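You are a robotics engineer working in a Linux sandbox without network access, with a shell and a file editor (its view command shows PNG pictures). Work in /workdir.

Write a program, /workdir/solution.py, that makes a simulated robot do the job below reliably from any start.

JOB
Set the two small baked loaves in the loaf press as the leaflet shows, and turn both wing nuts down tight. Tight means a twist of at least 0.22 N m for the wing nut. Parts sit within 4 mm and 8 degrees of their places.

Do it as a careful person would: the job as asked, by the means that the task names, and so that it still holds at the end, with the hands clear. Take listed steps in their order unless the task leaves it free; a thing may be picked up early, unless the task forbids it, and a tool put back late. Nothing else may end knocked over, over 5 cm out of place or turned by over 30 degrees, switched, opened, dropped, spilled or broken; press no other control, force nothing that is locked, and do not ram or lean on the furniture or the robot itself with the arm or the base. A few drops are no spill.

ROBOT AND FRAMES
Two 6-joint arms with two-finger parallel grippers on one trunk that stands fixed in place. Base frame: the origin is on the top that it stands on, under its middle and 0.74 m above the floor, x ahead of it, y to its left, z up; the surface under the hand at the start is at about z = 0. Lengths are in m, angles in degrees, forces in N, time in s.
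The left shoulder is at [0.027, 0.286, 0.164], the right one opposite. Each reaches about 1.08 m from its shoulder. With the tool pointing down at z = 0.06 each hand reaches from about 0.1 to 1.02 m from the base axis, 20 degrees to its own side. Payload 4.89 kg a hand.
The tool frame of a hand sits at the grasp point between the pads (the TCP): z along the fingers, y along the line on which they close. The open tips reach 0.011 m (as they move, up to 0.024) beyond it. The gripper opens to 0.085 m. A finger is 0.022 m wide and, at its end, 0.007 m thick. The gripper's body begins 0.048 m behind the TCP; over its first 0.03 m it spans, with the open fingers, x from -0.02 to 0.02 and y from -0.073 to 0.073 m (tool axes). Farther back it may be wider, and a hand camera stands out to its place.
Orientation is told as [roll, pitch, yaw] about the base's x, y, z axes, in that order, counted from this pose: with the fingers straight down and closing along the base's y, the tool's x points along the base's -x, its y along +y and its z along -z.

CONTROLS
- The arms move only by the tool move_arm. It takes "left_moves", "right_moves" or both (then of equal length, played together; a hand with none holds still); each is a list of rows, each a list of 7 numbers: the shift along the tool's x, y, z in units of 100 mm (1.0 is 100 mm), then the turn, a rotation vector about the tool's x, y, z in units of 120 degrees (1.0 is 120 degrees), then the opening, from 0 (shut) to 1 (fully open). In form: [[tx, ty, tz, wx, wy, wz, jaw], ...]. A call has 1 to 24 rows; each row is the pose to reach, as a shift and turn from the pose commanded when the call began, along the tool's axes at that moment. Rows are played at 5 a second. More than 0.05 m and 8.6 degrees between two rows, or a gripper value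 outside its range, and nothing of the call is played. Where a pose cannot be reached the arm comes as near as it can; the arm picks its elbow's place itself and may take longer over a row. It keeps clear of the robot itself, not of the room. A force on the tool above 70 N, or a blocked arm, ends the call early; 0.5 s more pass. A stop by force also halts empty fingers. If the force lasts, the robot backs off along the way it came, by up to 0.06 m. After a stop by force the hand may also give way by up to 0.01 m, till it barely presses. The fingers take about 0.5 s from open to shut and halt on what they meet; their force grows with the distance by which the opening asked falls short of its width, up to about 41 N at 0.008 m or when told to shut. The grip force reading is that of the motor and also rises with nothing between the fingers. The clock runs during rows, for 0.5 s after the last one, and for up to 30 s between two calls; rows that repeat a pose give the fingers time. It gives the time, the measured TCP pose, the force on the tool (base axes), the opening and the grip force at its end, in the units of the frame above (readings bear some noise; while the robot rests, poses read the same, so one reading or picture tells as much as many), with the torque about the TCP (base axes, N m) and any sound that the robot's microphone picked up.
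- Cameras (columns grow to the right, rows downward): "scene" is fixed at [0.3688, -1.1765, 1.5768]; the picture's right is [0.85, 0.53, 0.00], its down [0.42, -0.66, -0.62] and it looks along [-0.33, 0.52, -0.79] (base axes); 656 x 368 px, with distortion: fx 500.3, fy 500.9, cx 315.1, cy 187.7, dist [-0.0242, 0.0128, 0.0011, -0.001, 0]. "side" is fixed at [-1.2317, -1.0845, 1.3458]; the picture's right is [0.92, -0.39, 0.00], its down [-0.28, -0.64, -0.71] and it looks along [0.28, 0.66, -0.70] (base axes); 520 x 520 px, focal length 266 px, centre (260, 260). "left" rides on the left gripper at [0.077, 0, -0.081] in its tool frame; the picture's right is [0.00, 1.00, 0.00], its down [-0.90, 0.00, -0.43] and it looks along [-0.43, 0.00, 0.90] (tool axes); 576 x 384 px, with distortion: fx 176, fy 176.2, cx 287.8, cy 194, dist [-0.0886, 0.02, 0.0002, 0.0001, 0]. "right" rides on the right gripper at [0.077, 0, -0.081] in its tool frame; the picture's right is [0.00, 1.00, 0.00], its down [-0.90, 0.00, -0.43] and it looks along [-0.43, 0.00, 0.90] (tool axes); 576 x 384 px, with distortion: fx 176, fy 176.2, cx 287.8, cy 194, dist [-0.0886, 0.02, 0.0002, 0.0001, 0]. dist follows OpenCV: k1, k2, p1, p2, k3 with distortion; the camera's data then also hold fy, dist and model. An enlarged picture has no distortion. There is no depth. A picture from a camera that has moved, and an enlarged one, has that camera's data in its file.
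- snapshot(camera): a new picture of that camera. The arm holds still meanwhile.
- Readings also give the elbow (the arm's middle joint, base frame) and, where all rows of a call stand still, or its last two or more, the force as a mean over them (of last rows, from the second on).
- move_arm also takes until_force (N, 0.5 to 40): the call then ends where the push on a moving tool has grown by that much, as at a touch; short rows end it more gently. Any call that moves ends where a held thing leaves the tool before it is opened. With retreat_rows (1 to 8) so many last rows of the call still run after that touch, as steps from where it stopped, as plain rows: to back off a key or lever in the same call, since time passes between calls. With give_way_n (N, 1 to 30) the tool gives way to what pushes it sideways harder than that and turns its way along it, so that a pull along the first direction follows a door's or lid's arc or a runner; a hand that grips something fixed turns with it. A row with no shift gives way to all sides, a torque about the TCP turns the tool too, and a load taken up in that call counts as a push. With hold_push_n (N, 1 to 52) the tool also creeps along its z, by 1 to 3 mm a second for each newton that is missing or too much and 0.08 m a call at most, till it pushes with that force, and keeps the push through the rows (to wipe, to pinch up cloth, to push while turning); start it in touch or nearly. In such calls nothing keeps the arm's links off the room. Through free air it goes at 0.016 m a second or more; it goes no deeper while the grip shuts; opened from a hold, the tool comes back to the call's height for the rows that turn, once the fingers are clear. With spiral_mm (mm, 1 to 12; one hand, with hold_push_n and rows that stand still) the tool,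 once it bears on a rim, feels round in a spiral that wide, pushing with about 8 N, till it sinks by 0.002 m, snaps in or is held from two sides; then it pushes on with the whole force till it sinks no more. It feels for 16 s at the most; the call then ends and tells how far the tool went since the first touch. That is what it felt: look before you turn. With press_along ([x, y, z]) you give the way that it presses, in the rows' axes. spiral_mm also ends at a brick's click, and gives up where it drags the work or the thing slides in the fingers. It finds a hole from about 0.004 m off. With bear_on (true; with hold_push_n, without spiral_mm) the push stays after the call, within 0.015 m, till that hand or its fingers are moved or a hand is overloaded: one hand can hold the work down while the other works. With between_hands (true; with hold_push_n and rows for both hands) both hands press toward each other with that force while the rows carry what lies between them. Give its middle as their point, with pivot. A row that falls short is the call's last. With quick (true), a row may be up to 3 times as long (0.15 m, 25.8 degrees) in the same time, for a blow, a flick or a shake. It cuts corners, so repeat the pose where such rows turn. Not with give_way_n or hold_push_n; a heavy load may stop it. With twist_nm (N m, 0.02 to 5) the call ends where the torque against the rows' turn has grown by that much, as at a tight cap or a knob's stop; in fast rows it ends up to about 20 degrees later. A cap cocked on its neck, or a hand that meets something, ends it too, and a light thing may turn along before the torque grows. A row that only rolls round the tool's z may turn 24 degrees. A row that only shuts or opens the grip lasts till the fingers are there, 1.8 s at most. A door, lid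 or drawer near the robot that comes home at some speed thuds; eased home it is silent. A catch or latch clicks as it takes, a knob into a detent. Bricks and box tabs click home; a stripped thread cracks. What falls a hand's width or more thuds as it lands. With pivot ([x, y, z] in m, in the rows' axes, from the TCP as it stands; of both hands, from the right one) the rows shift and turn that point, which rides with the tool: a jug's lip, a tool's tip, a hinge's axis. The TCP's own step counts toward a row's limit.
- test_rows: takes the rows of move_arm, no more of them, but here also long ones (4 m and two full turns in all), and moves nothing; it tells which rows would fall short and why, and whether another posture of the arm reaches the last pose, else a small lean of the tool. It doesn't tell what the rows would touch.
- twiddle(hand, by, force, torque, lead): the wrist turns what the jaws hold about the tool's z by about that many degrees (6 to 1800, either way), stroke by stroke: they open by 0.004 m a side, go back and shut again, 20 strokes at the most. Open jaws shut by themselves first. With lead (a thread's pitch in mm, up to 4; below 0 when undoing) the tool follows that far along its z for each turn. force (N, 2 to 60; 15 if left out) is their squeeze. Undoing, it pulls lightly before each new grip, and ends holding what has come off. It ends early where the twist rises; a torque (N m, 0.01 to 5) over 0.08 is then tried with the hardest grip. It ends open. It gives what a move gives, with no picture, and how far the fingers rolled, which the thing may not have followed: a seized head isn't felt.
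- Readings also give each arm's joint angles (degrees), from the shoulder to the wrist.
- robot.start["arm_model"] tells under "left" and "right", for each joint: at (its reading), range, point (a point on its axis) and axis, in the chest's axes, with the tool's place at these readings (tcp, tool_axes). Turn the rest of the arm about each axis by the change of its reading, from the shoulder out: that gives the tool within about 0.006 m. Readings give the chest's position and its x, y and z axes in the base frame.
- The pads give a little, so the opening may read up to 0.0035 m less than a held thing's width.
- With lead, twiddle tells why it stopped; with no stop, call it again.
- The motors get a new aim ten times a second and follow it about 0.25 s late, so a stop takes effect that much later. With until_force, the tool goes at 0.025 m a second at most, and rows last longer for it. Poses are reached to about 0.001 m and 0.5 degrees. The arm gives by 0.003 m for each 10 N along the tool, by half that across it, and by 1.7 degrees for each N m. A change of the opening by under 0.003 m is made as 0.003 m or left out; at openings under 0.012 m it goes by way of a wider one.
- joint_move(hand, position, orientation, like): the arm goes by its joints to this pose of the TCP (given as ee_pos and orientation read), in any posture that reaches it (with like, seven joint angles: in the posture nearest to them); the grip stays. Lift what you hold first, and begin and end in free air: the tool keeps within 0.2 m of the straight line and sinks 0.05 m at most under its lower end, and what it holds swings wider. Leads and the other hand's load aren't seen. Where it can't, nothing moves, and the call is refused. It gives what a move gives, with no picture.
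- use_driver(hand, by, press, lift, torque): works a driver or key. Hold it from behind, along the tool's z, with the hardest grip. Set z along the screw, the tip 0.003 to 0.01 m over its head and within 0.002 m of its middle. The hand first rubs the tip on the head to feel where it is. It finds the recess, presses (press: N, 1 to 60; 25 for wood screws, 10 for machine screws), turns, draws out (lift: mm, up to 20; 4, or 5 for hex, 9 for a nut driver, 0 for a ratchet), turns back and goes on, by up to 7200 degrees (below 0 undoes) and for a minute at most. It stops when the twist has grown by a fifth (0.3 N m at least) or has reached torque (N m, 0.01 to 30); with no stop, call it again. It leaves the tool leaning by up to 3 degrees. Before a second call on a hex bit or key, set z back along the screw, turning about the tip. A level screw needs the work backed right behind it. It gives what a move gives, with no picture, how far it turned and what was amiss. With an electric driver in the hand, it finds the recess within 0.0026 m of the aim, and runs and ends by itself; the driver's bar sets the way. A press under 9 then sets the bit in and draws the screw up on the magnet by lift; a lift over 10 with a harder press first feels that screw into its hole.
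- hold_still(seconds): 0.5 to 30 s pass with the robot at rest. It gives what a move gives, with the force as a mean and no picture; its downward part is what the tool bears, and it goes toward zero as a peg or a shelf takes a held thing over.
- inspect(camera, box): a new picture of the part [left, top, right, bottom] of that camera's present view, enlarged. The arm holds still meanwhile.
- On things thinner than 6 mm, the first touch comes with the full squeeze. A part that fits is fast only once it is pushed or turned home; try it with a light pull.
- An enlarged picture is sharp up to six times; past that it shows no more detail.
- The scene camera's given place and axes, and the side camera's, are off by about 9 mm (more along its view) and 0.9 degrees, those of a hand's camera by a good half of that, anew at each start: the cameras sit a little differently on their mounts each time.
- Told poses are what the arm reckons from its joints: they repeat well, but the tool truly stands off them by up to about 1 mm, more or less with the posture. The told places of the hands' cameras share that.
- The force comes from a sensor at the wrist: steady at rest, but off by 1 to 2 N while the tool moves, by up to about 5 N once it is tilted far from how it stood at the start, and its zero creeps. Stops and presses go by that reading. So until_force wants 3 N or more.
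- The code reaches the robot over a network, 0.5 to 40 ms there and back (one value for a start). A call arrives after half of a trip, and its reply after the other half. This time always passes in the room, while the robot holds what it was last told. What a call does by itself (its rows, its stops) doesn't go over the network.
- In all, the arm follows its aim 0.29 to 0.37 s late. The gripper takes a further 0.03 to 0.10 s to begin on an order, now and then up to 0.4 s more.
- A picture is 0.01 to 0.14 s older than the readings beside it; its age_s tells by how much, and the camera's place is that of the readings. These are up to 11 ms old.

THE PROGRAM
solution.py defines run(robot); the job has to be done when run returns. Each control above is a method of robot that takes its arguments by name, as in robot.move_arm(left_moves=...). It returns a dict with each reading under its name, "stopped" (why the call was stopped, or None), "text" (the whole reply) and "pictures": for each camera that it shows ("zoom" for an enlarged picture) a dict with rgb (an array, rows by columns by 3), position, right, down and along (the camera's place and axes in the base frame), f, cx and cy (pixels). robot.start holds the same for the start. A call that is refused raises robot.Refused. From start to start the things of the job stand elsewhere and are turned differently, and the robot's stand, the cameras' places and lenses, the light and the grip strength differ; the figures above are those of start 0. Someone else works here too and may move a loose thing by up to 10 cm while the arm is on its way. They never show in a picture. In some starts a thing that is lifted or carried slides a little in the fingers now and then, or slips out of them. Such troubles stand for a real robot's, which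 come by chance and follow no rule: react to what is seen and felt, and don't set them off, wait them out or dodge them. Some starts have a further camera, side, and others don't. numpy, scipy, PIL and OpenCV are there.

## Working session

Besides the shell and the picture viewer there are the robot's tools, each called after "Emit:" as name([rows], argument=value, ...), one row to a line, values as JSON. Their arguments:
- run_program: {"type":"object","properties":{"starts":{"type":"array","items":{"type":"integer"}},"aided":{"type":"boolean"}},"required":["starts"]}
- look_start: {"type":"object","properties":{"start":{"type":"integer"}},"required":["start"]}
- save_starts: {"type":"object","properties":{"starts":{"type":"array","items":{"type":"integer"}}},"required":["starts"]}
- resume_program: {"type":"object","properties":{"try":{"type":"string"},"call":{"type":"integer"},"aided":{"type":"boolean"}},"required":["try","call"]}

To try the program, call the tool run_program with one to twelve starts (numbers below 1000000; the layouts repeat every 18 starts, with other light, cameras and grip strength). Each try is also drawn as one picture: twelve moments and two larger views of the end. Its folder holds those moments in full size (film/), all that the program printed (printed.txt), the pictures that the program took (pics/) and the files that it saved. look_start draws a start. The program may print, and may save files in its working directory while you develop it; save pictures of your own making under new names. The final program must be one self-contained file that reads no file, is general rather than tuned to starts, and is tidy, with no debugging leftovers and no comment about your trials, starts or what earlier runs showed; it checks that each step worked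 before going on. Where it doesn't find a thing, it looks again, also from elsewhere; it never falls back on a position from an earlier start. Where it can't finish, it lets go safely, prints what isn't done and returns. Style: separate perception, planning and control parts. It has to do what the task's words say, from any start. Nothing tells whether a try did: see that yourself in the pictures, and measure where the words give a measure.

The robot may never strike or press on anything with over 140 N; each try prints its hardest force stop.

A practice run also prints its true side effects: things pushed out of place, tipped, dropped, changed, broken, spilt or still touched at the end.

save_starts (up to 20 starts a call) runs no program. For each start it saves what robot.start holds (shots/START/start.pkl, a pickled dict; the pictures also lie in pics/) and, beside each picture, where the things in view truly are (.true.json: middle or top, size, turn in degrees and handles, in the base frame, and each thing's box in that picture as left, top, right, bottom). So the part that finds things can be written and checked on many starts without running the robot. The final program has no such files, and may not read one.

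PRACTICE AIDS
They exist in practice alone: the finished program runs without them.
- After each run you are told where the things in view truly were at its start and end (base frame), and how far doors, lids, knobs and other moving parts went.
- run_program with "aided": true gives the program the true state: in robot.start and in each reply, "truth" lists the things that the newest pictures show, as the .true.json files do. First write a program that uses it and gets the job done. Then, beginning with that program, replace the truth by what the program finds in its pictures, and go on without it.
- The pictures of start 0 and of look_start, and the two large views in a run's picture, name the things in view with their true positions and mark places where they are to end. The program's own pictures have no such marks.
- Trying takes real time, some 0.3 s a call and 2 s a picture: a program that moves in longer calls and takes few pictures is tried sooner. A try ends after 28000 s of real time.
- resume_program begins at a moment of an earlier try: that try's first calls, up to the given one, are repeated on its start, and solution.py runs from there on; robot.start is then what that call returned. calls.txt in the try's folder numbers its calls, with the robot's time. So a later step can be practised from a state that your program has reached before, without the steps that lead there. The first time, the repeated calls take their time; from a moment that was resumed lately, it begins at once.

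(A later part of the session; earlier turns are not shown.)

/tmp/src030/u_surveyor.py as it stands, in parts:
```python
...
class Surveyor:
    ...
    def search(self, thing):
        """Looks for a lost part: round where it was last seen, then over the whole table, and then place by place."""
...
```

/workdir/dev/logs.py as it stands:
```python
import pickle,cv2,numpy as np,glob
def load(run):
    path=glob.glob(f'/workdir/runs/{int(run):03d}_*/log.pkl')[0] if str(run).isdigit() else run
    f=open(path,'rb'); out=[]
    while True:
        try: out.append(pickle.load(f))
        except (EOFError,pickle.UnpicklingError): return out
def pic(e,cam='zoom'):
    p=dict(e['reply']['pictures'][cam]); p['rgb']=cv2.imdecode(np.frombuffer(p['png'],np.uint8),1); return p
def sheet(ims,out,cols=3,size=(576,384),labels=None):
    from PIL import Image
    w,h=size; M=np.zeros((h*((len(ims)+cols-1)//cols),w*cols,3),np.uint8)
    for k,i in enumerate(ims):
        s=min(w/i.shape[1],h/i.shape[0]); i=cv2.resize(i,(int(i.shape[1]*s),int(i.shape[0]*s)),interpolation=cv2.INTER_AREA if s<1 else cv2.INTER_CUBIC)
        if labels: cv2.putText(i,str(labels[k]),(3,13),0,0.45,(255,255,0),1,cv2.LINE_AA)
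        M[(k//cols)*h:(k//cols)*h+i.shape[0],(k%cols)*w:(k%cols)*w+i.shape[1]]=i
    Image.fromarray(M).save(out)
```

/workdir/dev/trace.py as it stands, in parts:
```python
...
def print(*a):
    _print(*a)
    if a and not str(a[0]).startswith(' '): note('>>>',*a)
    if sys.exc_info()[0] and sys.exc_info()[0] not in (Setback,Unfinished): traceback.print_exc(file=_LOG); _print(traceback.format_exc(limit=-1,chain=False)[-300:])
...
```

```bash
cd /workdir && for f in runs/0[123]*/notes.txt; do awk -v f=$f '/PICK/{p=($0~/PICK loaf/); l=$0} p&&/held gap/{print substr(f,6,11),l,$0} p&&/Setback/{print substr(f,6,11),"   ",$0; p=0}' $f; done | sed -E 's/\[[^]]*\] cost//; s/ +/ /g' | cut -c1-130 | grep -v "no free way" | tail -70
```

```text
017_start65 251 #214 PICK loaf left 0.0+0.3+0.1 tilt 0/0 271 #229 held gap 40.0 N 5.0 F [-0.5 0.5 -1.1]
017_start66 302 #271 PICK loaf right 0.0+0.0+0.1 tilt 0/0 322 #286 held gap 39.6 N 5.1 F [ 0.1 -0.1 -1.6]
017_start66 326 #289 >>> Setback: a loaf is not between the fingers.
017_start66 355 #322 >>> Setback: a loaf is not between the fingers.
017_start66 386 #356 >>> Setback: a loaf is not between the fingers.
017_start67 219 #185 PICK loaf right 0.0+0.0+0.2 tilt 0/1 238 #200 held gap 39.6 N 5.2 F [ 0.1 -0.1 -2.6]
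017_start67 258 #219 PICK loaf right 0.0+0.0+0.3 tilt 0/0 280 #235 held gap 40.0 N 4.7 F [ 0. 0.4 -2.3]
017_start68 190 #155 PICK loaf right 0.0+0.0+0.1 tilt 0/0 207 #169 held gap 41.6 N 2.7 F [ 0.3 -0.2 -2.3]
017_start68 223 #186 >>> Setback: no hand can take a loaf where it lies.
027_start54 223 #178 PICK loaf right 0.0+0.6+1.0 tilt 30/30 239 #191 held gap 74.4 N 0.9 F [-1.1 0.7 -1.3]
027_start54 263 #214 PICK loaf right 0.0+0.9+1.1 tilt 36/35 283 #228 held gap 72.0 N 2.4 F [-1. 0.6 -1.2]
027_start56 200 #156 PICK loaf right 0.0+0.5+1.0 tilt 29/36 214 #169 held gap 74.9 N 1.3 F [-0.2 1.2 -0.4]
027_start56 232 #191 PICK loaf right 0.0+0.2+0.1 tilt 1/0 STAGE 264 #205 held gap 74.9 N 0.9 F [-0.2 0.2 -1.5]
027_start56 283 #223 PICK loaf right 0.0+0.9+1.2 tilt 36/36 296 #236 held gap 74.9 N 0.8 F [ 0.1 2.9 -0.7]
027_start57 220 #183 PICK loaf left 0.0+1.0+1.0 tilt 30/30 238 #196 held gap 74.8 N 1.4 F [ 0. 0.7 -2.5]
027_start57 266 #222 PICK loaf right 0.0+1.5+1.2 tilt 36/30 281 #235 held gap 74.8 N 1.5 F [ 1.5 -1. -1.8]
027_start58 216 #173 PICK loaf right 0.0+0.5+1.1 tilt 27/30 232 #186 held gap 72.4 N 2.3 F [-0.8 1.1 -1.2]
027_start58 256 #209 PICK loaf right 0.0+1.1+1.0 tilt 41/35 274 #223 held gap 73.3 N 1.8 F [ 0.4 0.2 -0.5]
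027_start59 257 #198 PICK loaf right 0.0+0.6+1.1 tilt 30/30 271 #211 held gap 74.5 N 1.8 F [ 1.2 -0.7 -1.1]
027_start59 289 #233 PICK loaf right 0.0+0.9+1.2 tilt 36/36 304 #246 held gap 74.9 N 1.0 F [ 0.4 -1.1 -1.6]
027_start62 298 #253 PICK loaf right 0.0+0.6+1.1 tilt 30/30 312 #266 held gap 74.5 N 1.5 F [-1. 1.4 -0.3]
027_start62 347 #305 PICK loaf right 0.0+0.6+1.2 tilt 30/30 366 #319 held gap 74.9 N 1.0 F [-1.3 0.8 -1. ]
027_start66 304 #263 PICK loaf right 0.0+0.5+0.9 tilt 29/30 318 #276 held gap 74.3 N 0.9 F [-2.2 1. -1.3]
027_start66 335 #298 PICK loaf right 0.0+0.6+0.9 tilt 29/30 350 #311 held gap 74.7 N 1.2 F [-0.9 -1. -1.4]
027_start68 191 #155 PICK loaf right 0.0+0.6+0.9 tilt 30/30 205 #168 held gap 74.3 N 1.1 F [ 0.5 0.2 -1.3]
027_start68 222 #190 PICK loaf right 0.0+0.7+1.0 tilt 32/30 237 #203 held gap 74.8 N 1.2 F [ 1.5 0.8 -2.4]
027_start70 233 #187 PICK loaf right 0.0+0.6+1.2 tilt 30/30 247 #200 held gap 74.4 N 1.6 F [-0.2 0.7 -3.2]
027_start70 264 #222 PICK loaf right 0.0+0.6+1.3 tilt 31/30 280 #235 held gap 74.7 N 1.3 F [-0.4 1.1 -3.8]
027_start71 197 #154 PICK loaf right 0.0+0.5+1.1 tilt 27/30 211 #167 held gap 71.6 N 2.4 F [-0.9 0.3 -1.5]
027_start71 234 #190 PICK loaf right 0.0+0.6+1.1 tilt 30/31 252 #203 held gap 72.0 N 2.0 F [-1.2 -0.5 -0.8]
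029_start76 292 #221 PICK loaf right 0.0+0.6+1.0 tilt 30/30 307 #234 held gap 74.7 N 0.9 F [-0.6 0.8 -1.4]
029_start76 330 #257 PICK loaf right 0.0+0.8+1.1 tilt 35/30 349 #271 held gap 74.7 N 1.2 F [-0.3 1.8 -2.5]
029_start77 241 #197 PICK loaf left 0.0+0.9+1.0 tilt 30/30 261 #211 held gap 74.8 N 1.1 F [-1.8 0.2 -2.4]
029_start77 285 #236 PICK loaf right 0.0+0.6+1.2 tilt 30/30 298 #249 held gap 74.5 N 1.2 F [-0.6 0.9 -0.7]
029_start79 252 #212 PICK loaf right 0.0+0.6+1.1 tilt 30/30 267 #225 held gap 72.1 N 2.6 F [-1.4 1.1 -3.4]
029_start79 284 #247 PICK loaf right 0.0+0.6+1.1 tilt 30/30 299 #260 held gap 72.1 N 2.7 F [-1. 2.6 -0.9]
029_start87 309 #239 PICK loaf right 0.0+0.6+1.2 tilt 30/30 324 #252 held gap 74.5 N 1.2 F [ 1.3 2. -2.4]
029_start87 342 #274 PICK loaf right 0.3+1.4+1.1 tilt 42/30 361 #288 held gap 74.9 N 1.4 F [-1.7 -3. -0.9]
029_start88 278 #240 PICK loaf left 0.0+0.9+1.0 tilt 30/29 298 #253 held gap 73.3 N 2.2 F [ 0.5 -0.4 -1.2]
029_start88 321 #278 PICK loaf right 0.0+0.6+1.2 tilt 30/30 336 #292 held gap 73.3 N 1.7 F [ 1.5 0.2 -3.2]
029_start89 217 #184 >>> Setback: a loaf is not between the fingers.
029_start89 249 #228 PICK loaf right 0.0+0.6+1.0 tilt 30/30 267 #241 held gap 74.8 N 0.8 F [ 1. 0.5 -1.7]
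029_start89 283 #263 PICK loaf right 0.0+0.8+1.1 tilt 36/36 297 #276 held gap 74.8 N 1.7 F [ 1.4 0.5 -2.2]
030_start10 195 #170 PICK loaf right 0.0+0.6+1.1 tilt 30/30 209 #183 held gap 74.5 N 1.2 F [-1.5 -1.7 -0.6]
030_start10 231 #206 PICK loaf right 0.0+0.6+1.2 tilt 30/30 250 #220 held gap 74.8 N 1.5 F [-1.7 -2.5 -1.3]
030_start10 208 #166 PICK loaf left 0.0+0.9+1.0 tilt 30/30 229 #179 held gap 74.8 N 1.0 F [ 0.6 -0.7 -1.5]
030_start10 254 #204 PICK loaf right 0.0+0.6+1.1 tilt 30/30 269 #217 held gap 74.8 N 1.5 F [-3.6 -0.9 0.3]
030_start90 242 #195 PICK loaf right 0.0+0.6+1.0 tilt 30/30 258 #208 held gap 74.4 N 1.9 F [ 0.1 0. -1.9]
030_start90 278 #231 PICK loaf right 0.0+0.6+1.2 tilt 30/30 293 #244 held gap 74.7 N 1.1 F [-1.1 1.3 -2.6]
030_start92 254 #201 PICK loaf right 0.0+0.5+1.0 tilt 28/36 268 #214 held gap 74.8 N 1.5 F [-0.2 -0.4 -1.8]
030_start92 287 #236 PICK loaf right 0.0+0.2+0.1 tilt 0/0 STAGE 321 #250 held gap 74.8 N 1.6 F [-0.3 -0.5 -2.4]
030_start92 330 #255 >>> Setback: a loaf is not between the fingers.
030_start92 373 #303 PICK loaf left 0.0+1.2+0.9 tilt 36/36 388 #316 held gap 74.3 N 0.9 F [-0.1 1. -1.4]
030_start93 239 #201 PICK loaf right 0.0+0.6+1.0 tilt 30/29 253 #214 held gap 74.5 N 1.3 F [ 1.1 0.1 -1.4]
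030_start93 271 #236 PICK loaf right 4.0+0.1+0.2 tilt 5/15 STAGE 301 #250 held gap 42.8 N 0.0 F [-0.5 0.5 0.4]
030_start93 306 #254 >>> Setback: a loaf is not between the fingers.
030_start93 335 #298 PICK loaf right 0.0+0.9+1.1 tilt 35/30 352 #311 held gap 74.7 N 1.1 F [-2.6 1.3 -1.7]
030_start94 299 #231 PICK loaf right 0.0+0.6+1.0 tilt 29/30 316 #244 held gap 74.4 N 0.9 F [ 0.3 -1.3 0.3]
030_start94 333 #266 PICK loaf right 0.0+0.6+1.1 tilt 30/30 349 #279 held gap 74.9 N 1.1 F [-0.7 0. -1.7]
030_start95 319 #268 PICK loaf right 0.0+0.6+1.0 tilt 30/30 333 #281 held gap 74.3 N 1.2 F [ 1.5 -0.2 -1. ]
030_start95 360 #307 PICK loaf left 0.0+0.9+0.9 tilt 30/30 376 #320 held gap 74.3 N 1.8 F [ 0.8 -0.1 -1.2]
030_start96 247 #203 PICK loaf right 0.0+0.6+1.0 tilt 30/31 262 #216 held gap 74.7 N 1.0 F [ 1.8 1.4 -1.4]
030_start96 283 #239 PICK loaf right 0.0+0.7+1.1 tilt 30/30 304 #253 held gap 74.7 N 1.1 F [ 0.1 1. -0.6]
030_start97 205 #169 PICK loaf right 0.0+0.6+1.1 tilt 30/30 219 #182 held gap 71.6 N 2.8 F [-0.8 0.2 -1.8]
030_start97 236 #204 PICK loaf right 0.0+0.9+0.9 tilt 37/36 251 #217 held gap 72.0 N 2.1 F [-1.3 -1. -3.8]
030_start98 613 #438 PICK loaf right 0.0+0.6+0.9 tilt 30/30 628 #451 held gap 74.4 N 1.0 F [-1.2 0.5 -3.5]
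030_start98 647 #473 PICK loaf right 0.0+0.6+1.1 tilt 30/30 662 #486 held gap 74.7 N 1.3 F [-0.3 -1. -3.6]
030_start99 205 #167 PICK loaf right 0.0+0.6+1.1 tilt 30/30 219 #180 held gap 72.3 N 2.0 F [ 0.3 0.8 -2.2]
030_start99 237 #202 PICK loaf right 0.0+0.1+0.0 tilt 2/0 STAGE 266 #215 held gap 74.4 N 1.8 F [ 0.7 0.3 -1.8]
030_start99 280 #232 PICK loaf right 0.0+0.6+1.2 tilt 30/30 295 #245 held gap 72.3 N 1.9 F [ 0.3 1. -1.8]
```

```bash
cd /workdir && python3 dev/rel.py 030; for s in 92 95; do grep -n -B14 -A3 "not yet tight" runs/030_start$s/notes.txt | cut -c1-170 | head -48; done
```

```text
plate 20 lateral med/90/max [1.1 1.7 1.9] z [-0.8 -0.1  0.7] retries [(1, '1', '92', '#364', np.float64(1.7), np.float64(-0.1)), (1, '0', '95', '#370', np.float64(1.9), np.float64(-0.1)), (1, '1', '97', '#296', np.float64(1.7), np.float64(-0.2)), (3, '1', '99', '#325', np.float64(0.7), np.float64(0.4))]
spacer 20 lateral med/90/max [0.7 1.3 1.5] z [-2.  -0.8  0.5] retries []
bar 10 lateral med/90/max [0.4 0.8 1.1] z [0.4 1.  1.4] retries []
washer 20 lateral med/90/max [0.6 0.9 1. ] z [0.4 1.  1.7] retries []
wing 20 lateral med/90/max [0.6 1.  1.3] z [0.3 0.7 1.5] retries [(2, '0', '94', '#689', np.float64(1.3), np.float64(-0.2)), (2, '0', '95', '#683', np.float64(0.7), np.float64(0.4))]
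326- 1218 #808   turn -95 -98   tw 0.28 F [ 0.3 -1.   1.3] h 1.3 gap 22.4
327- 1219 #809   turn -98 -101   tw 0.32 F [ 0.5  0.1 -2. ] h 1.3 gap 22.4
328- 1220 #810   turn -101 -104   tw 0.01 F [ 0.  -0.2  0.7] h 1.3 gap 21.1
329- 1222 #811   turn -104 -107   tw 0.02 F [-0.1 -0.1  0.1] h 1.3 gap 21.1
330- 1223 #812   turn -107 -110   tw 0.01 F [-0.2 -0.3  0.1] h 1.3 gap 21.1
331- 1224 #813   turn -110 -113   tw 0.03 F [-0.4 -0.9  0.4] h 1.3 gap 21.6
332- 1226 #814   turn -113 -116   tw 0.0 F [ 0.4 -0.7  0.6] h 1.3 gap 21.6
333- 1227 #815   turn -116 -119   tw 0.01 F [0.4 0.3 0.3] h 1.3 gap 21.6
334- 1228 #816   turn -119 -122   tw 0.02 F [ 0.2 -1.3  0.9] h 1.3 gap 21.6
335- 1230 #817   turn -122 -125   tw 0.0 F [ 0.2 -0.5  0. ] h 1.3 gap 22.8
336- 1231 #818   turn -125 -128   tw 0.0 F [ 0.4 -0.7  0.5] h 1.3 gap 22.8
337- 1232 #819   turn -128 -110   tw 0.01 F [ 0.5 -0.3  0.3] h 1.3 gap 22.8
338- 1234 #822   fit measure_host base 0.60 seen0.16 d [-0.2 -0.8 -0.  -0.1  0.   0. ] err[-0.2 -0.6  0.9] yaw0.2 tilt0.1/0
339- 1234 #822   nut height 1.0 yaw 89 err[-0.4 -0.3  0.7] yaw0.2 tilt0.5/0
340: 1234 #822 >>> Setback: a wing nut is not yet tight.
341- 1237 #824 REFRESH
342- 1264 #861   fit misses base 0.56 seen0.37 d [-0.3 -0.1 -0.2 -0.  -0.1 -0.1] err[-0.6 -0.7  0.7] yaw0.1 tilt0.1/0
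343- 1264 #861   lost []
--
380- 1333 #929   turn 290 287   tw 0.01 F [-0.3  0.2  0.7] h 1.0 gap 21.1
381- 1334 #930   turn 287 284   tw 0.0 F [-0.3 -0.1  0.4] h 1.0 gap 21.1
382- 1335 #931   turn 284 281   tw 0.0 F [-0.2 -0.1  0.7] h 1.0 gap 21.1
383- 1336 #932   turn 281 278   tw 0.02 F [-0.4 -0.1  0.6] h 1.0 gap 21.1
384- 1338 #933   turn 278 275   tw 0.0 F [-0.4  0.2  0.4] h 1.0 gap 21.6
385- 1339 #934   turn 275 272   tw 0.01 F [-0.1  0.1  0.8] h 1.0 gap 21.6
386- 1340 #935   turn 272 269   tw 0.04 F [-0.2 -0.1  0.8] h 1.0 gap 21.6
387- 1342 #936   turn 269 266   tw 0.0 F [-0.4 -0.2  0.6] h 1.0 gap 22.8
388- 1343 #937   turn 266 263   tw -0.01 F [-0.2 -0.1  0.1] h 1.0 gap 22.8
389- 1345 #938   turn 263 260   tw 0.02 F [-0.2 -0.1  0.5] h 1.0 gap 23.9
390- 1346 #939   turn 260 257   tw 0.22 F [ 0.1 -0.2  0.4] h 1.0 gap 22.4
391- 1348 #940   turn 257 275   tw 0.0 F [0.  0.1 0.9] h 1.0 gap 20.9
392- 1350 #943   fit measure_host base 0.69 seen0.20 d [ 0.2 -0.1 -0.1  0.  -0.1  0. ] err[-0.1 -0.5  0.9] yaw0.1 tilt0.2/0
393- 1350 #943   nut height -0.1 yaw -64 err[-0.6 -0.8  0.1] yaw-0.2 tilt0.4/0
394: 1350 #943 >>> Setback: a wing nut is not yet tight.
395- 1355 #953   fit measure_base base 0.64 seen0.32 d [ 0.8 -0.1 -0.1  0.1 -0.2  0.1] err[ 0.5 -0.7  0.8] yaw0.2 tilt0.2/0
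396- 1355 #954   fit measure_host base 0.74 seen0.12 d [-0.4 -0.1  0.   0.   0.1  0. ] err[ 0.3 -0.7  0.8] yaw0.3 tilt0.2/0
397- 1355 #954   nut height 0.6 yaw -64 err[-0.7 -1.1  0.9] yaw-0.0 tilt0.3/0
358- 1216 #848   turn -6 -9   tw -0.01 F [-0.7 -0.7  1.5] h 1.3 gap 21.2
359- 1217 #849   turn -9 -12   tw 0.0 F [-0.3 -1.1  0.9] h 1.3 gap 21.2
360- 1218 #850   turn -12 -15   tw -0.01 F [-0.6 -0.5  0.9] h 1.3 gap 21.2
361- 1219 #851   turn -15 -18   tw 0.0 F [ 0.2 -0.6  1.3] h 1.3 gap 21.2
362- 1221 #852   turn -18 -21   tw -0.01 F [-0.3 -0.6  0.7] h 1.3 gap 21.2
363- 1222 #853   turn -21 -24   tw -0.01 F [-0.3  0.   1. ] h 1.3 gap 21.2
364- 1223 #854   turn -24 -27   tw -0.01 F [ 0.  -0.5  1.5] h 1.3 gap 21.2
365- 1225 #855   turn -27 -30   tw -0.01 F [-0.4 -0.7  1.2] h 1.3 gap 22.3
366- 1226 #856   turn -30 -33   tw -0.01 F [-0.8 -0.9  1.2] h 1.3 gap 22.3
367- 1228 #857   turn -33 -36   tw -0.01 F [-1.  -0.5  0.9] h 1.3 gap 22.0
368- 1230 #858   turn -36 -39   tw 0.01 F [-0.8 -0.9  1.2] h 1.3 gap 21.6
369- 1231 #859   turn -39 -21   tw -0.03 F [-0.2 -0.7  1.6] h 1.3 gap 21.2
370- 1234 #862   fit measure_host base 0.54 seen0.30 d [-0.5 -0.1 -0.   0.   0.1  0. ] err[-0.2  0.7  0.9] yaw0.3 tilt0.2/0
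371- 1234 #862   nut height 1.2 yaw 178 err[0.2 0.  0.7] yaw0.4 tilt0.2/0
372: 1234 #862 >>> Setback: a wing nut is not yet tight.
373- 1236 #864 REFRESH
374- 1264 #901   fit misses base 0.55 seen0.35 d [-0.1 -1.   0.1 -0.1  0.1  0. ] err[-0.2 -0.3  1. ] yaw0.3 tilt0.1/0
375- 1264 #901   lost []
```

```bash
cd /workdir && awk '$1>=1050' runs/030_start92/notes.txt | grep -v "fit m" | cut -c1-135 | head -150
```

```text
 1056 #742   turn 75 -105 {'twist_nm': 0.12}  tw 0.05 F [-1.7 -7.9 -0.3] h 5.7 gap 42.0
 1063 #744   turn -105 75   tw 0.02 F [-0.5 -0.1 -0.2] h 5.1 gap 53.6
 1070 #746   turn 75 -105 {'twist_nm': 0.12}  tw 0.04 F [-4.8 -0.6  0.2] h 5.1 gap 42.0
 1077 #748   turn -106 75   tw 0.0 F [-0.8  0.2 -0.2] h 4.5 gap 53.6
 1085 #750   turn 75 -105 {'twist_nm': 0.12}  tw 0.03 F [ 0.2 -0.4 -3.4] h 4.5 gap 42.0
 1093 #752   turn -105 75   tw 0.01 F [-0.5  0.  -0.2] h 3.8 gap 53.6
 1102 #754   turn 75 -105 {'twist_nm': 0.12}  tw 0.04 F [-5.3 -0.7 -0.2] h 3.8 gap 42.0
 1110 #756   turn -106 75   tw 0.0 F [-0.5 -0.1 -0.3] h 3.2 gap 53.6
 1118 #758   turn 75 -105 {'twist_nm': 0.12}  tw 0.02 F [ 0.1 -0.2 -0.7] h 3.2 gap 42.0
 1126 #760   turn -105 75   tw 0.02 F [-0.4 -0.5 -0.4] h 2.6 gap 53.6
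 1133 #762   turn 75 -105 {'twist_nm': 0.12}  tw 0.03 F [ 1.4 -1.2 -0.3] h 2.6 gap 42.0
 1140 #764   turn -105 75   tw 0.01 F [-0.6 -0.1  0.1] h 2.0 gap 53.6
 1148 #766   turn 75 -105 {'twist_nm': 0.12}  tw 0.01 F [ 1.4 -1.5 -0.2] h 2.0 gap 42.0
 1154 #768   turn -105 75   tw 0.0 F [-0.3 -0.1 -0.1] h 1.3 gap 53.6
 1162 #770   turn 75 -105 {'twist_nm': 0.12}  tw 0.03 F [ 1.2 -0.8  0.1] h 1.3 gap 42.0
 1168 #772   turn -105 75   tw 0.0 F [-0.1 -0.4 -0.3] h 0.7 gap 53.6
 1175 #774   turn 75 -105 {'twist_nm': 0.12}  tw 0.04 F [-4.   1.2  4.2] h 0.7 gap 42.0
 1182 #776   turn -105 75   tw 0.0 F [-0.4 -0.1  0.2] h 0.1 gap 53.6
 1187 #778   turn 75 -105 {'twist_nm': 0.12} d pose is now the measured one tw -0.1 F [-1.2 -0.4  0.3] h 0.1 gap 42.0
 1191 #782   nut height 0.0 yaw 163 err[ 0.1 -0.9  0.2] yaw-0.8 tilt0.8/0
 1200 #794   nut height 1.3 yaw -44 err[ 0.  -0.4  0.9] yaw0.3 tilt0.4/0
 1204 #796   feel False left [ 0.2 -0.5 -0.4] dF [0.2 0.8 0.5]
 1207 #798   turn -44 -68   tw 0.03 F [ 0.  -0.2  1. ] h 1.3 gap 20.9
 1208 #799   turn -68 -71   tw 0.02 F [-0.3 -0.4  0.6] h 1.3 gap 20.9
 1209 #800   turn -71 -74   tw 0.01 F [-0.3 -0.4 -0.1] h 1.3 gap 20.9
 1210 #801   turn -74 -77   tw 0.01 F [ 0.  -0.3  0.3] h 1.3 gap 20.9
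 1211 #802   turn -77 -80   tw 0.05 F [-1.   0.5  0.3] h 1.3 gap 20.9
 1212 #803   turn -80 -83   tw 0.12 F [-0.3  0.1  0.2] h 1.3 gap 21.6
 1213 #804   turn -83 -86   tw 0.16 F [0.4 0.5 0.5] h 1.3 gap 21.6
 1214 #805   turn -86 -89   tw 0.17 F [-0.2  0.   0. ] h 1.3 gap 22.0
 1215 #806   turn -89 -92   tw 0.2 F [ 0.5 -0.5  1. ] h 1.3 gap 22.0
 1216 #807   turn -92 -95   tw 0.23 F [ 0.1 -0.6  1.3] h 1.3 gap 22.0
 1218 #808   turn -95 -98   tw 0.28 F [ 0.3 -1.   1.3] h 1.3 gap 22.4
 1219 #809   turn -98 -101   tw 0.32 F [ 0.5  0.1 -2. ] h 1.3 gap 22.4
 1220 #810   turn -101 -104   tw 0.01 F [ 0.  -0.2  0.7] h 1.3 gap 21.1
 1222 #811   turn -104 -107   tw 0.02 F [-0.1 -0.1  0.1] h 1.3 gap 21.1
 1223 #812   turn -107 -110   tw 0.01 F [-0.2 -0.3  0.1] h 1.3 gap 21.1
 1224 #813   turn -110 -113   tw 0.03 F [-0.4 -0.9  0.4] h 1.3 gap 21.6
 1226 #814   turn -113 -116   tw 0.0 F [ 0.4 -0.7  0.6] h 1.3 gap 21.6
 1227 #815   turn -116 -119   tw 0.01 F [0.4 0.3 0.3] h 1.3 gap 21.6
 1228 #816   turn -119 -122   tw 0.02 F [ 0.2 -1.3  0.9] h 1.3 gap 21.6
 1230 #817   turn -122 -125   tw 0.0 F [ 0.2 -0.5  0. ] h 1.3 gap 22.8
 1231 #818   turn -125 -128   tw 0.0 F [ 0.4 -0.7  0.5] h 1.3 gap 22.8
 1232 #819   turn -128 -110   tw 0.01 F [ 0.5 -0.3  0.3] h 1.3 gap 22.8
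 1234 #822   nut height 1.0 yaw 89 err[-0.4 -0.3  0.7] yaw0.2 tilt0.5/0
 1234 #822 >>> Setback: a wing nut is not yet tight.
 1237 #824 REFRESH
 1264 #861   lost []
 1270 #870   nut height 1.1 yaw 89 err[ 0.1 -0.6  0.9] yaw0.4 tilt0.6/0
 1274 #872   feel False left [0.7 0.7 0.6] dF [ 0.7 -0.3 -0.3]
 1276 #874   turn 89 -45 {'twist_nm': 0.12} d pose is now the measured one tw -0.5 F [-0.2  0.5  0.1] h 1.1 gap 42.4
 1280 #878   nut height 1.1 yaw 89 err[ 0.6 -0.6  0.8] yaw0.5 tilt0.5/0
 1290 #890   nut height 0.9 yaw 89 err[ 0.4 -0.9  0.7] yaw0.3 tilt0.2/0
 1294 #892   feel False left [ 0.   0.4 -0.4] dF [-0.2 -0.2 -0.2]
 1296 #894   turn 269 245   tw 0.03 F [-0.3  0.1  0.9] h 0.9 gap 20.9
 1298 #895   turn 245 242   tw 0.02 F [-0.4 -0.2  1. ] h 0.9 gap 20.9
 1299 #896   turn 242 239   tw 0.01 F [-0.4  0.1  0.7] h 0.9 gap 20.9
 1300 #897   turn 239 236   tw 0.01 F [-0.1  0.2  0.6] h 0.9 gap 20.9
 1301 #898   turn 236 233   tw 0.03 F [-0.8  1.2  0.6] h 0.9 gap 20.9
 1302 #899   turn 233 230   tw 0.25 F [-0.6 -0.1  0.8] h 0.9 gap 22.4
 1304 #900   turn 230 227   tw 0.61 F [-1.3  0.   0.7] h 0.9 gap 23.7
 1306 #902   turn 227 245   tw 0.01 F [-0.4  0.2  0.7] h 0.9 gap 20.9
 1308 #905   nut height 0.8 yaw 89 err[-0.1 -0.6  0.6] yaw-0.1 tilt0.4/0
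 1314 #914   nut height 1.0 yaw 164 err[ 0.6 -1.   1.2] yaw-0.3 tilt0.5/0
 1318 #916   feel False left [0.  0.5 0.2] dF [ 0.3  0.3 -0.2]
 1320 #918   turn 344 320   tw 0.0 F [ 0.  -0.3  0.8] h 1.0 gap 20.9
 1321 #919   turn 320 317   tw 0.03 F [-0.2 -0.2  1.1] h 1.0 gap 20.9
 1322 #920   turn 317 314   tw 0.01 F [-0.2  0.3  0.4] h 1.0 gap 20.9
 1324 #921   turn 314 311   tw 0.0 F [0.  0.  0.8] h 1.0 gap 20.9
 1324 #922   turn 311 308   tw 0.04 F [-1.6 -0.2  0.8] h 1.0 gap 20.9
 1326 #923   turn 308 305   tw 0.14 F [-0.5 -0.1  0.8] h 1.0 gap 21.6
 1327 #924   turn 305 302   tw 0.15 F [-0.2 -0.2  0.8] h 1.0 gap 22.0
 1328 #925   turn 302 299   tw 0.17 F [-0.2  0.   0.7] h 1.0 gap 22.0
 1329 #926   turn 299 296   tw 0.22 F [-0.6  0.   1.2] h 1.0 gap 22.4
 1330 #927   turn 296 293   tw 0.26 F [ 0.1 -0.2  1. ] h 1.0 gap 22.4
 1331 #928   turn 293 290   tw 0.31 F [-0.2 -0.4  0.6] h 1.0 gap 22.4
 1333 #929   turn 290 287   tw 0.01 F [-0.3  0.2  0.7] h 1.0 gap 21.1
 1334 #930   turn 287 284   tw 0.0 F [-0.3 -0.1  0.4] h 1.0 gap 21.1
 1335 #931   turn 284 281   tw 0.0 F [-0.2 -0.1  0.7] h 1.0 gap 21.1
 1336 #932   turn 281 278   tw 0.02 F [-0.4 -0.1  0.6] h 1.0 gap 21.1
 1338 #933   turn 278 275   tw 0.0 F [-0.4  0.2  0.4] h 1.0 gap 21.6
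 1339 #934   turn 275 272   tw 0.01 F [-0.1  0.1  0.8] h 1.0 gap 21.6
 1340 #935   turn 272 269   tw 0.04 F [-0.2 -0.1  0.8] h 1.0 gap 21.6
 1342 #936   turn 269 266   tw 0.0 F [-0.4 -0.2  0.6] h 1.0 gap 22.8
 1343 #937   turn 266 263   tw -0.01 F [-0.2 -0.1  0.1] h 1.0 gap 22.8
 1345 #938   turn 263 260   tw 0.02 F [-0.2 -0.1  0.5] h 1.0 gap 23.9
 1346 #939   turn 260 257   tw 0.22 F [ 0.1 -0.2  0.4] h 1.0 gap 22.4
 1348 #940   turn 257 275   tw 0.0 F [0.  0.1 0.9] h 1.0 gap 20.9
 1350 #943   nut height -0.1 yaw -64 err[-0.6 -0.8  0.1] yaw-0.2 tilt0.4/0
 1350 #943 >>> Setback: a wing nut is not yet tight.
 1355 #954   nut height 0.6 yaw -64 err[-0.7 -1.1  0.9] yaw-0.0 tilt0.3/0
 1359 #956   feel False left [-0.3  0.1 -0.2] dF [ 0.2 -0.4  0. ]
 1362 #958   turn -64 -88   tw 0.0 F [-0.5 -0.4  0.6] h 0.6 gap 20.9
 1363 #959   turn -88 -91   tw 0.01 F [-0.2  0.   0.4] h 0.6 gap 20.9
 1364 #960   turn -91 -94   tw 0.0 F [-0.3 -0.5  0.5] h 0.6 gap 20.9
 1365 #961   turn -94 -97   tw -0.01 F [-0.2  0.2  0.3] h 0.6 gap 20.9
 1366 #962   turn -97 -100   tw 0.06 F [-2.3  1.3  0.7] h 0.6 gap 21.1
 1367 #963   turn -100 -103   tw 0.21 F [-0.6 -0.1 -2. ] h 0.6 gap 22.4
 1370 #964   turn -103 -106   tw 0.6 F [-1.8  3.   0.4] h 0.6 gap 23.2
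 1373 #966   turn -106 -88   tw 0.03 F [-0.2 -0.2  0.4] h 0.6 gap 20.4
 1376 #969   nut height 0.5 yaw -65 err[-0.8 -0.9  0.7] yaw0.0 tilt0.3/0
 1376 #969 >>> The loaves are in the press, and both wing nuts are tight.
 1385 #976 END real 2145
```

```bash
cd /workdir && python3 - <<'EOF'
import sys,glob,re,collections; sys.path.insert(0,'dev')
from logs import load
L=load('runs/030_start92/log.pkl')
print(L[809]['reply']['text'][:900]); print({k for k in L[809]['reply']})
EOF
for f in runs/029*/notes.txt runs/030*/notes.txt; do echo -n "${f:5:12} "; awk '/ turn /&&!/twist_nm|hold_push/{a=$4-$5; if(a==24){printf "\n     |"} if(a==3||a==24){for(i=1;i<=NF;i++) if($i=="tw") printf " %d",$(i+1)*100}} /nut height/{last=$5" "$7}' $f; echo; done
```

```text
t: 1220.4
left_ee_pos: [0.3001, 0.2603, 0.5599]
left_orientation: [-0.1, 0.0, -89.9]
left_contact_force: [-0.1, -0.1, -0.1]
left_ft_torque: [0.04, -0.02, 0.0]
left_finger_gap: 0.0536
left_grip_force: 0.2
left_joint angles: [6.0, -21.1, 0.0, 73.1, 51.9, 90.0, -83.9]
left_elbow: [-0.093, 0.4291, 0.561]
right_ee_pos: [0.246, -0.0342, 0.1653]
right_orientation: [0.1, -0.2, -12.5]
right_contact_force: [0.0, -0.2, 0.7]
right_ft_torque: [0.04, -0.01, 0.01]
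right_finger_gap: 0.0211
right_grip_force: 0.1
right_joint angles: [46.1, -5.7, 0.0, 123.0, 117.5, 90.1, 58.6]
right_elbow: [0.026, -0.4452, 0.5872]
right joints allow a turn about the tool's z of: [110.0, -230.0]
chest position: [-0.0001, 0.0, 0.1641]
chest axes: [[1.0, 0.0, 0.0], [0.0, 1.0, 0.0], [0.0, 0.0, 1.0]]
head pan, tilt: [9.9, 60.7]
{'right_ft_torque', 'left_orientation', 'right_elbow', 'chest axes', 'right_grip_force', 'chest position', 'right_orientation', 'left_finger_gap', 'right_ee_pos', 't', 'pictures', 'truth', "right joints allow a turn about the tool's z of", 'head pan, tilt', 'left_ee_pos', 'left_ft_torque', 'left_contact_force', 'left_elbow', 'text', 'stopped', 'right_finger_gap', 'right_joint angles', 'left_grip_force', 'left_joint angles', 'right_contact_force'}
029_start76/ 
     | -2 -2 -3 -6 -3 -3 -3 -4 -4 4 -4 9 -1 6 48 60
     | -5 -4 -4 -5 -3 4 9 -5 -6 6 -6 2 3 -5 0 -5 51
029_start77/ 
     | -1 -2 -3 -2 -2 6 11 12 -2 0 17 27 1 -3 -2 -2 -2 49 3 22 62
     | 0 0 1 1 2 12 13 17 1 17 27 -1 9 -2 0 -1 -1 12 53 8 56
029_start79/ 
     | 1 1 -1 1 2 13 18 19 23 27 33 36 6 49 0 1 14 55 69
     | 5 5 4 4 7 16 19 25 25 27 31 45 50 52 64
029_start87/ 
     | 3 4 3 2 5 15 19 22 28 28 36 2 3 2 14 63
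     | -1 -1 1 4 6 12 16 14 18 17 22 28 28 43 48 50 55
029_start88/ 
     | -2 1 1 -1 5 13 17 17 0 0 2 13 2 -1 2 1 52 72
     | 0 0 0 -1 0 10 14 14 18 20 0 3 -1 -1 -1 -1 65
029_start89/ 
     | -1 -1 0 -1 -3 9 11 14 17 21 27 38 48 46 51 13 52 70
     | 4 4 5 6 5 16 19 18 25 26 28 9 6 6 6 16 59 70
030_start100 
     | 2 1 1 2 3 12 13 19 17 2 2 0 10 8 1 1 4 56
     | 0 0 1 0 3 12 15 17 0 2 2 1 -1 9 -1 0 0 13 61
030_start101 
     | -2 -2 -3 -3 -2 11 12 -1 -1 -1 2 3 -1 -2 14 55
     | -1 0 1 0 2 11 -2 1 11 28 2 -1 -1 11 57
030_start90/ 
     | -2 -1 1 0 4 12 15 16 16 33 37 42 45 0 0 4 19 1 -2 19 59
     | 1 1 1 2 2 11 13 15 15 22 23 35 42 47 49 0 1 3 56
030_start91/ 
030_start92/ 
     | 3 2 1 1 5 12 16 17 20 23 28 32 1 2 1 3 0 1 2 0 0
     | 3 2 1 1 3 25 61
     | 0 3 1 0 4 14 15 17 22 26 31 1 0 0 2 0 1 4 0 -1 2 22
     | 0 1 0 -1 6 21 60
030_start93/ 
030_start94/ 
     | 1 1 3 2 4 14 16 18 22 25 28 41 43 52 55 12 56 74
     | 4 3 4 5 6 16 20 24 27 31 4 13 4 4 5 4 3 3 16 59 99
030_start95/ 
     | -1 -1 -1 -1 0 11 12 16 20 22 -1 0 -1 0 -1 -1 -1 -1 -1 -1 1
     | -1 -1 -2 -1 0 12 63
     | 1 1 -1 -1 1 11 13 16 19 23 23 40 43 51 7 -1 -1 3 56
030_start96/ 
     | -3 -2 -3 -3 0 10 12 13 -4 -2 -2 -4 -2 2 43 52
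     | 1 0 -1 0 1 9 15 18 21 2 8 -1 1 1 2 1 0 1 50 46 82
030_start97/ 
     | 2 1 3 2 4 13 18 21 23 30 31 49 50 59
     | 2 0 -2 0 1 12 14 20 20 19 37 44 46 55 10 55 69
030_start98/ 
     | 0 -1 0 -1 1 10 12 0 3 23 28 1 -1 7 24 56
     | 2 2 1 3 5 14 1 1 12 0 1 1 0 0 11 0 50 73
030_start99/ 
     | 0 1 1 1 1 10 14 16 19 21 28 26 41 45 10 51 1 3 79
     | 2 2 1 0 3 14 18 18 24 25 40 41 50 51 0 0 2 54
```

```bash
cd /workdir && python3 - <<'EOF'
import sys,glob,re,collections; sys.path.insert(0,'dev')
from logs import load
for p in sorted(glob.glob('runs/030*/log.pkl')):
    L=load(p); out=[]
    for i,e in enumerate(L):
        for l in e['reply'].get('text','').split('\n'):
            if re.search('sound|thud|crack|click|heard|microphone',l): out.append((i,l[:60]))
    print(p[5:17],out)
EOF
for f in runs/030*/notes.txt; do echo -n "${f:5:12} "; awk '/PICK/{if(k)printf "%s%d ",k,n-1; k=substr($4,1,2); n=0} / feel /{n++} /nut height/{if(k)printf "%s%d ",k,n-1;k=""}' $f; echo; done
```

```text
030_start100 []
030_start101 []
030_start90/ []
030_start91/ []
030_start92/ []
030_start93/ []
030_start94/ []
030_start95/ []
030_start96/ []
030_start97/ []
030_start98/ [(259, 'heard: thud')]
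030_start99/ []
030_start100 mo2 mo2 lo1 lo1 pl1 pl1 sp1 sp1 ba1 wa1 wa1 wi1 wi1 wi1 wi1 
030_start101 mo1 mo1 lo1 lo1 pl1 pl1 sp1 sp1 ba1 wa1 wa1 wi1 wi1 wi1 wi-1 wi1 
030_start90/ ba1 mo1 mo1 lo1 lo1 pl0 pl1 pl1 sp1 sp1 ba1 wa1 wa1 wi1 wi1 wi1 
030_start91/ ba0 ba0 ba0 ba0 ba0 ba0 ba0 ba0 ba0 ba0 ba0 ba0 ba0 ba0 ba0 ba0 ba0 ba0 ba0 ba0 ba0 ba0 ba0 
030_start92/ wi1 mo2 mo2 lo1 lo0 lo1 pl1 pl1 sp1 sp1 ba1 wa1 wa1 wi1 wi1 wi1 
030_start93/ ba1 mo5 mo1 lo1 lo0 
030_start94/ wi1 wi1 mo2 mo1 lo1 lo1 pl1 pl1 sp1 sp-1 sp1 ba1 wa1 wa1 wi1 wi2 
030_start95/ wi1 mo0 mo4 mo2 lo1 lo1 pl1 pl1 sp1 sp1 sp1 ba1 wa1 wa1 wi1 wi2 
030_start96/ wi1 mo4 mo4 lo1 lo1 pl1 pl1 sp1 sp-1 sp1 ba1 wa1 wa1 wi1 wi1 wi1 
030_start97/ mo1 mo1 lo1 lo1 pl1 pl1 sp-1 sp1 sp1 ba1 wa1 wa1 wi1 wi1 
030_start98/ ba1 mo1 mo1 mo-1 mo0 mo1 mo-1 mo3 lo1 lo1 pl1 pl1 sp1 sp1 ba1 wa1 wa1 wi1 wi1 wi1 
030_start99/ mo1 mo1 lo1 lo1 lo1 pl1 pl3 sp1 sp1 ba0 ba1 wa1 wa1 wi1 wi1 wi1 
```

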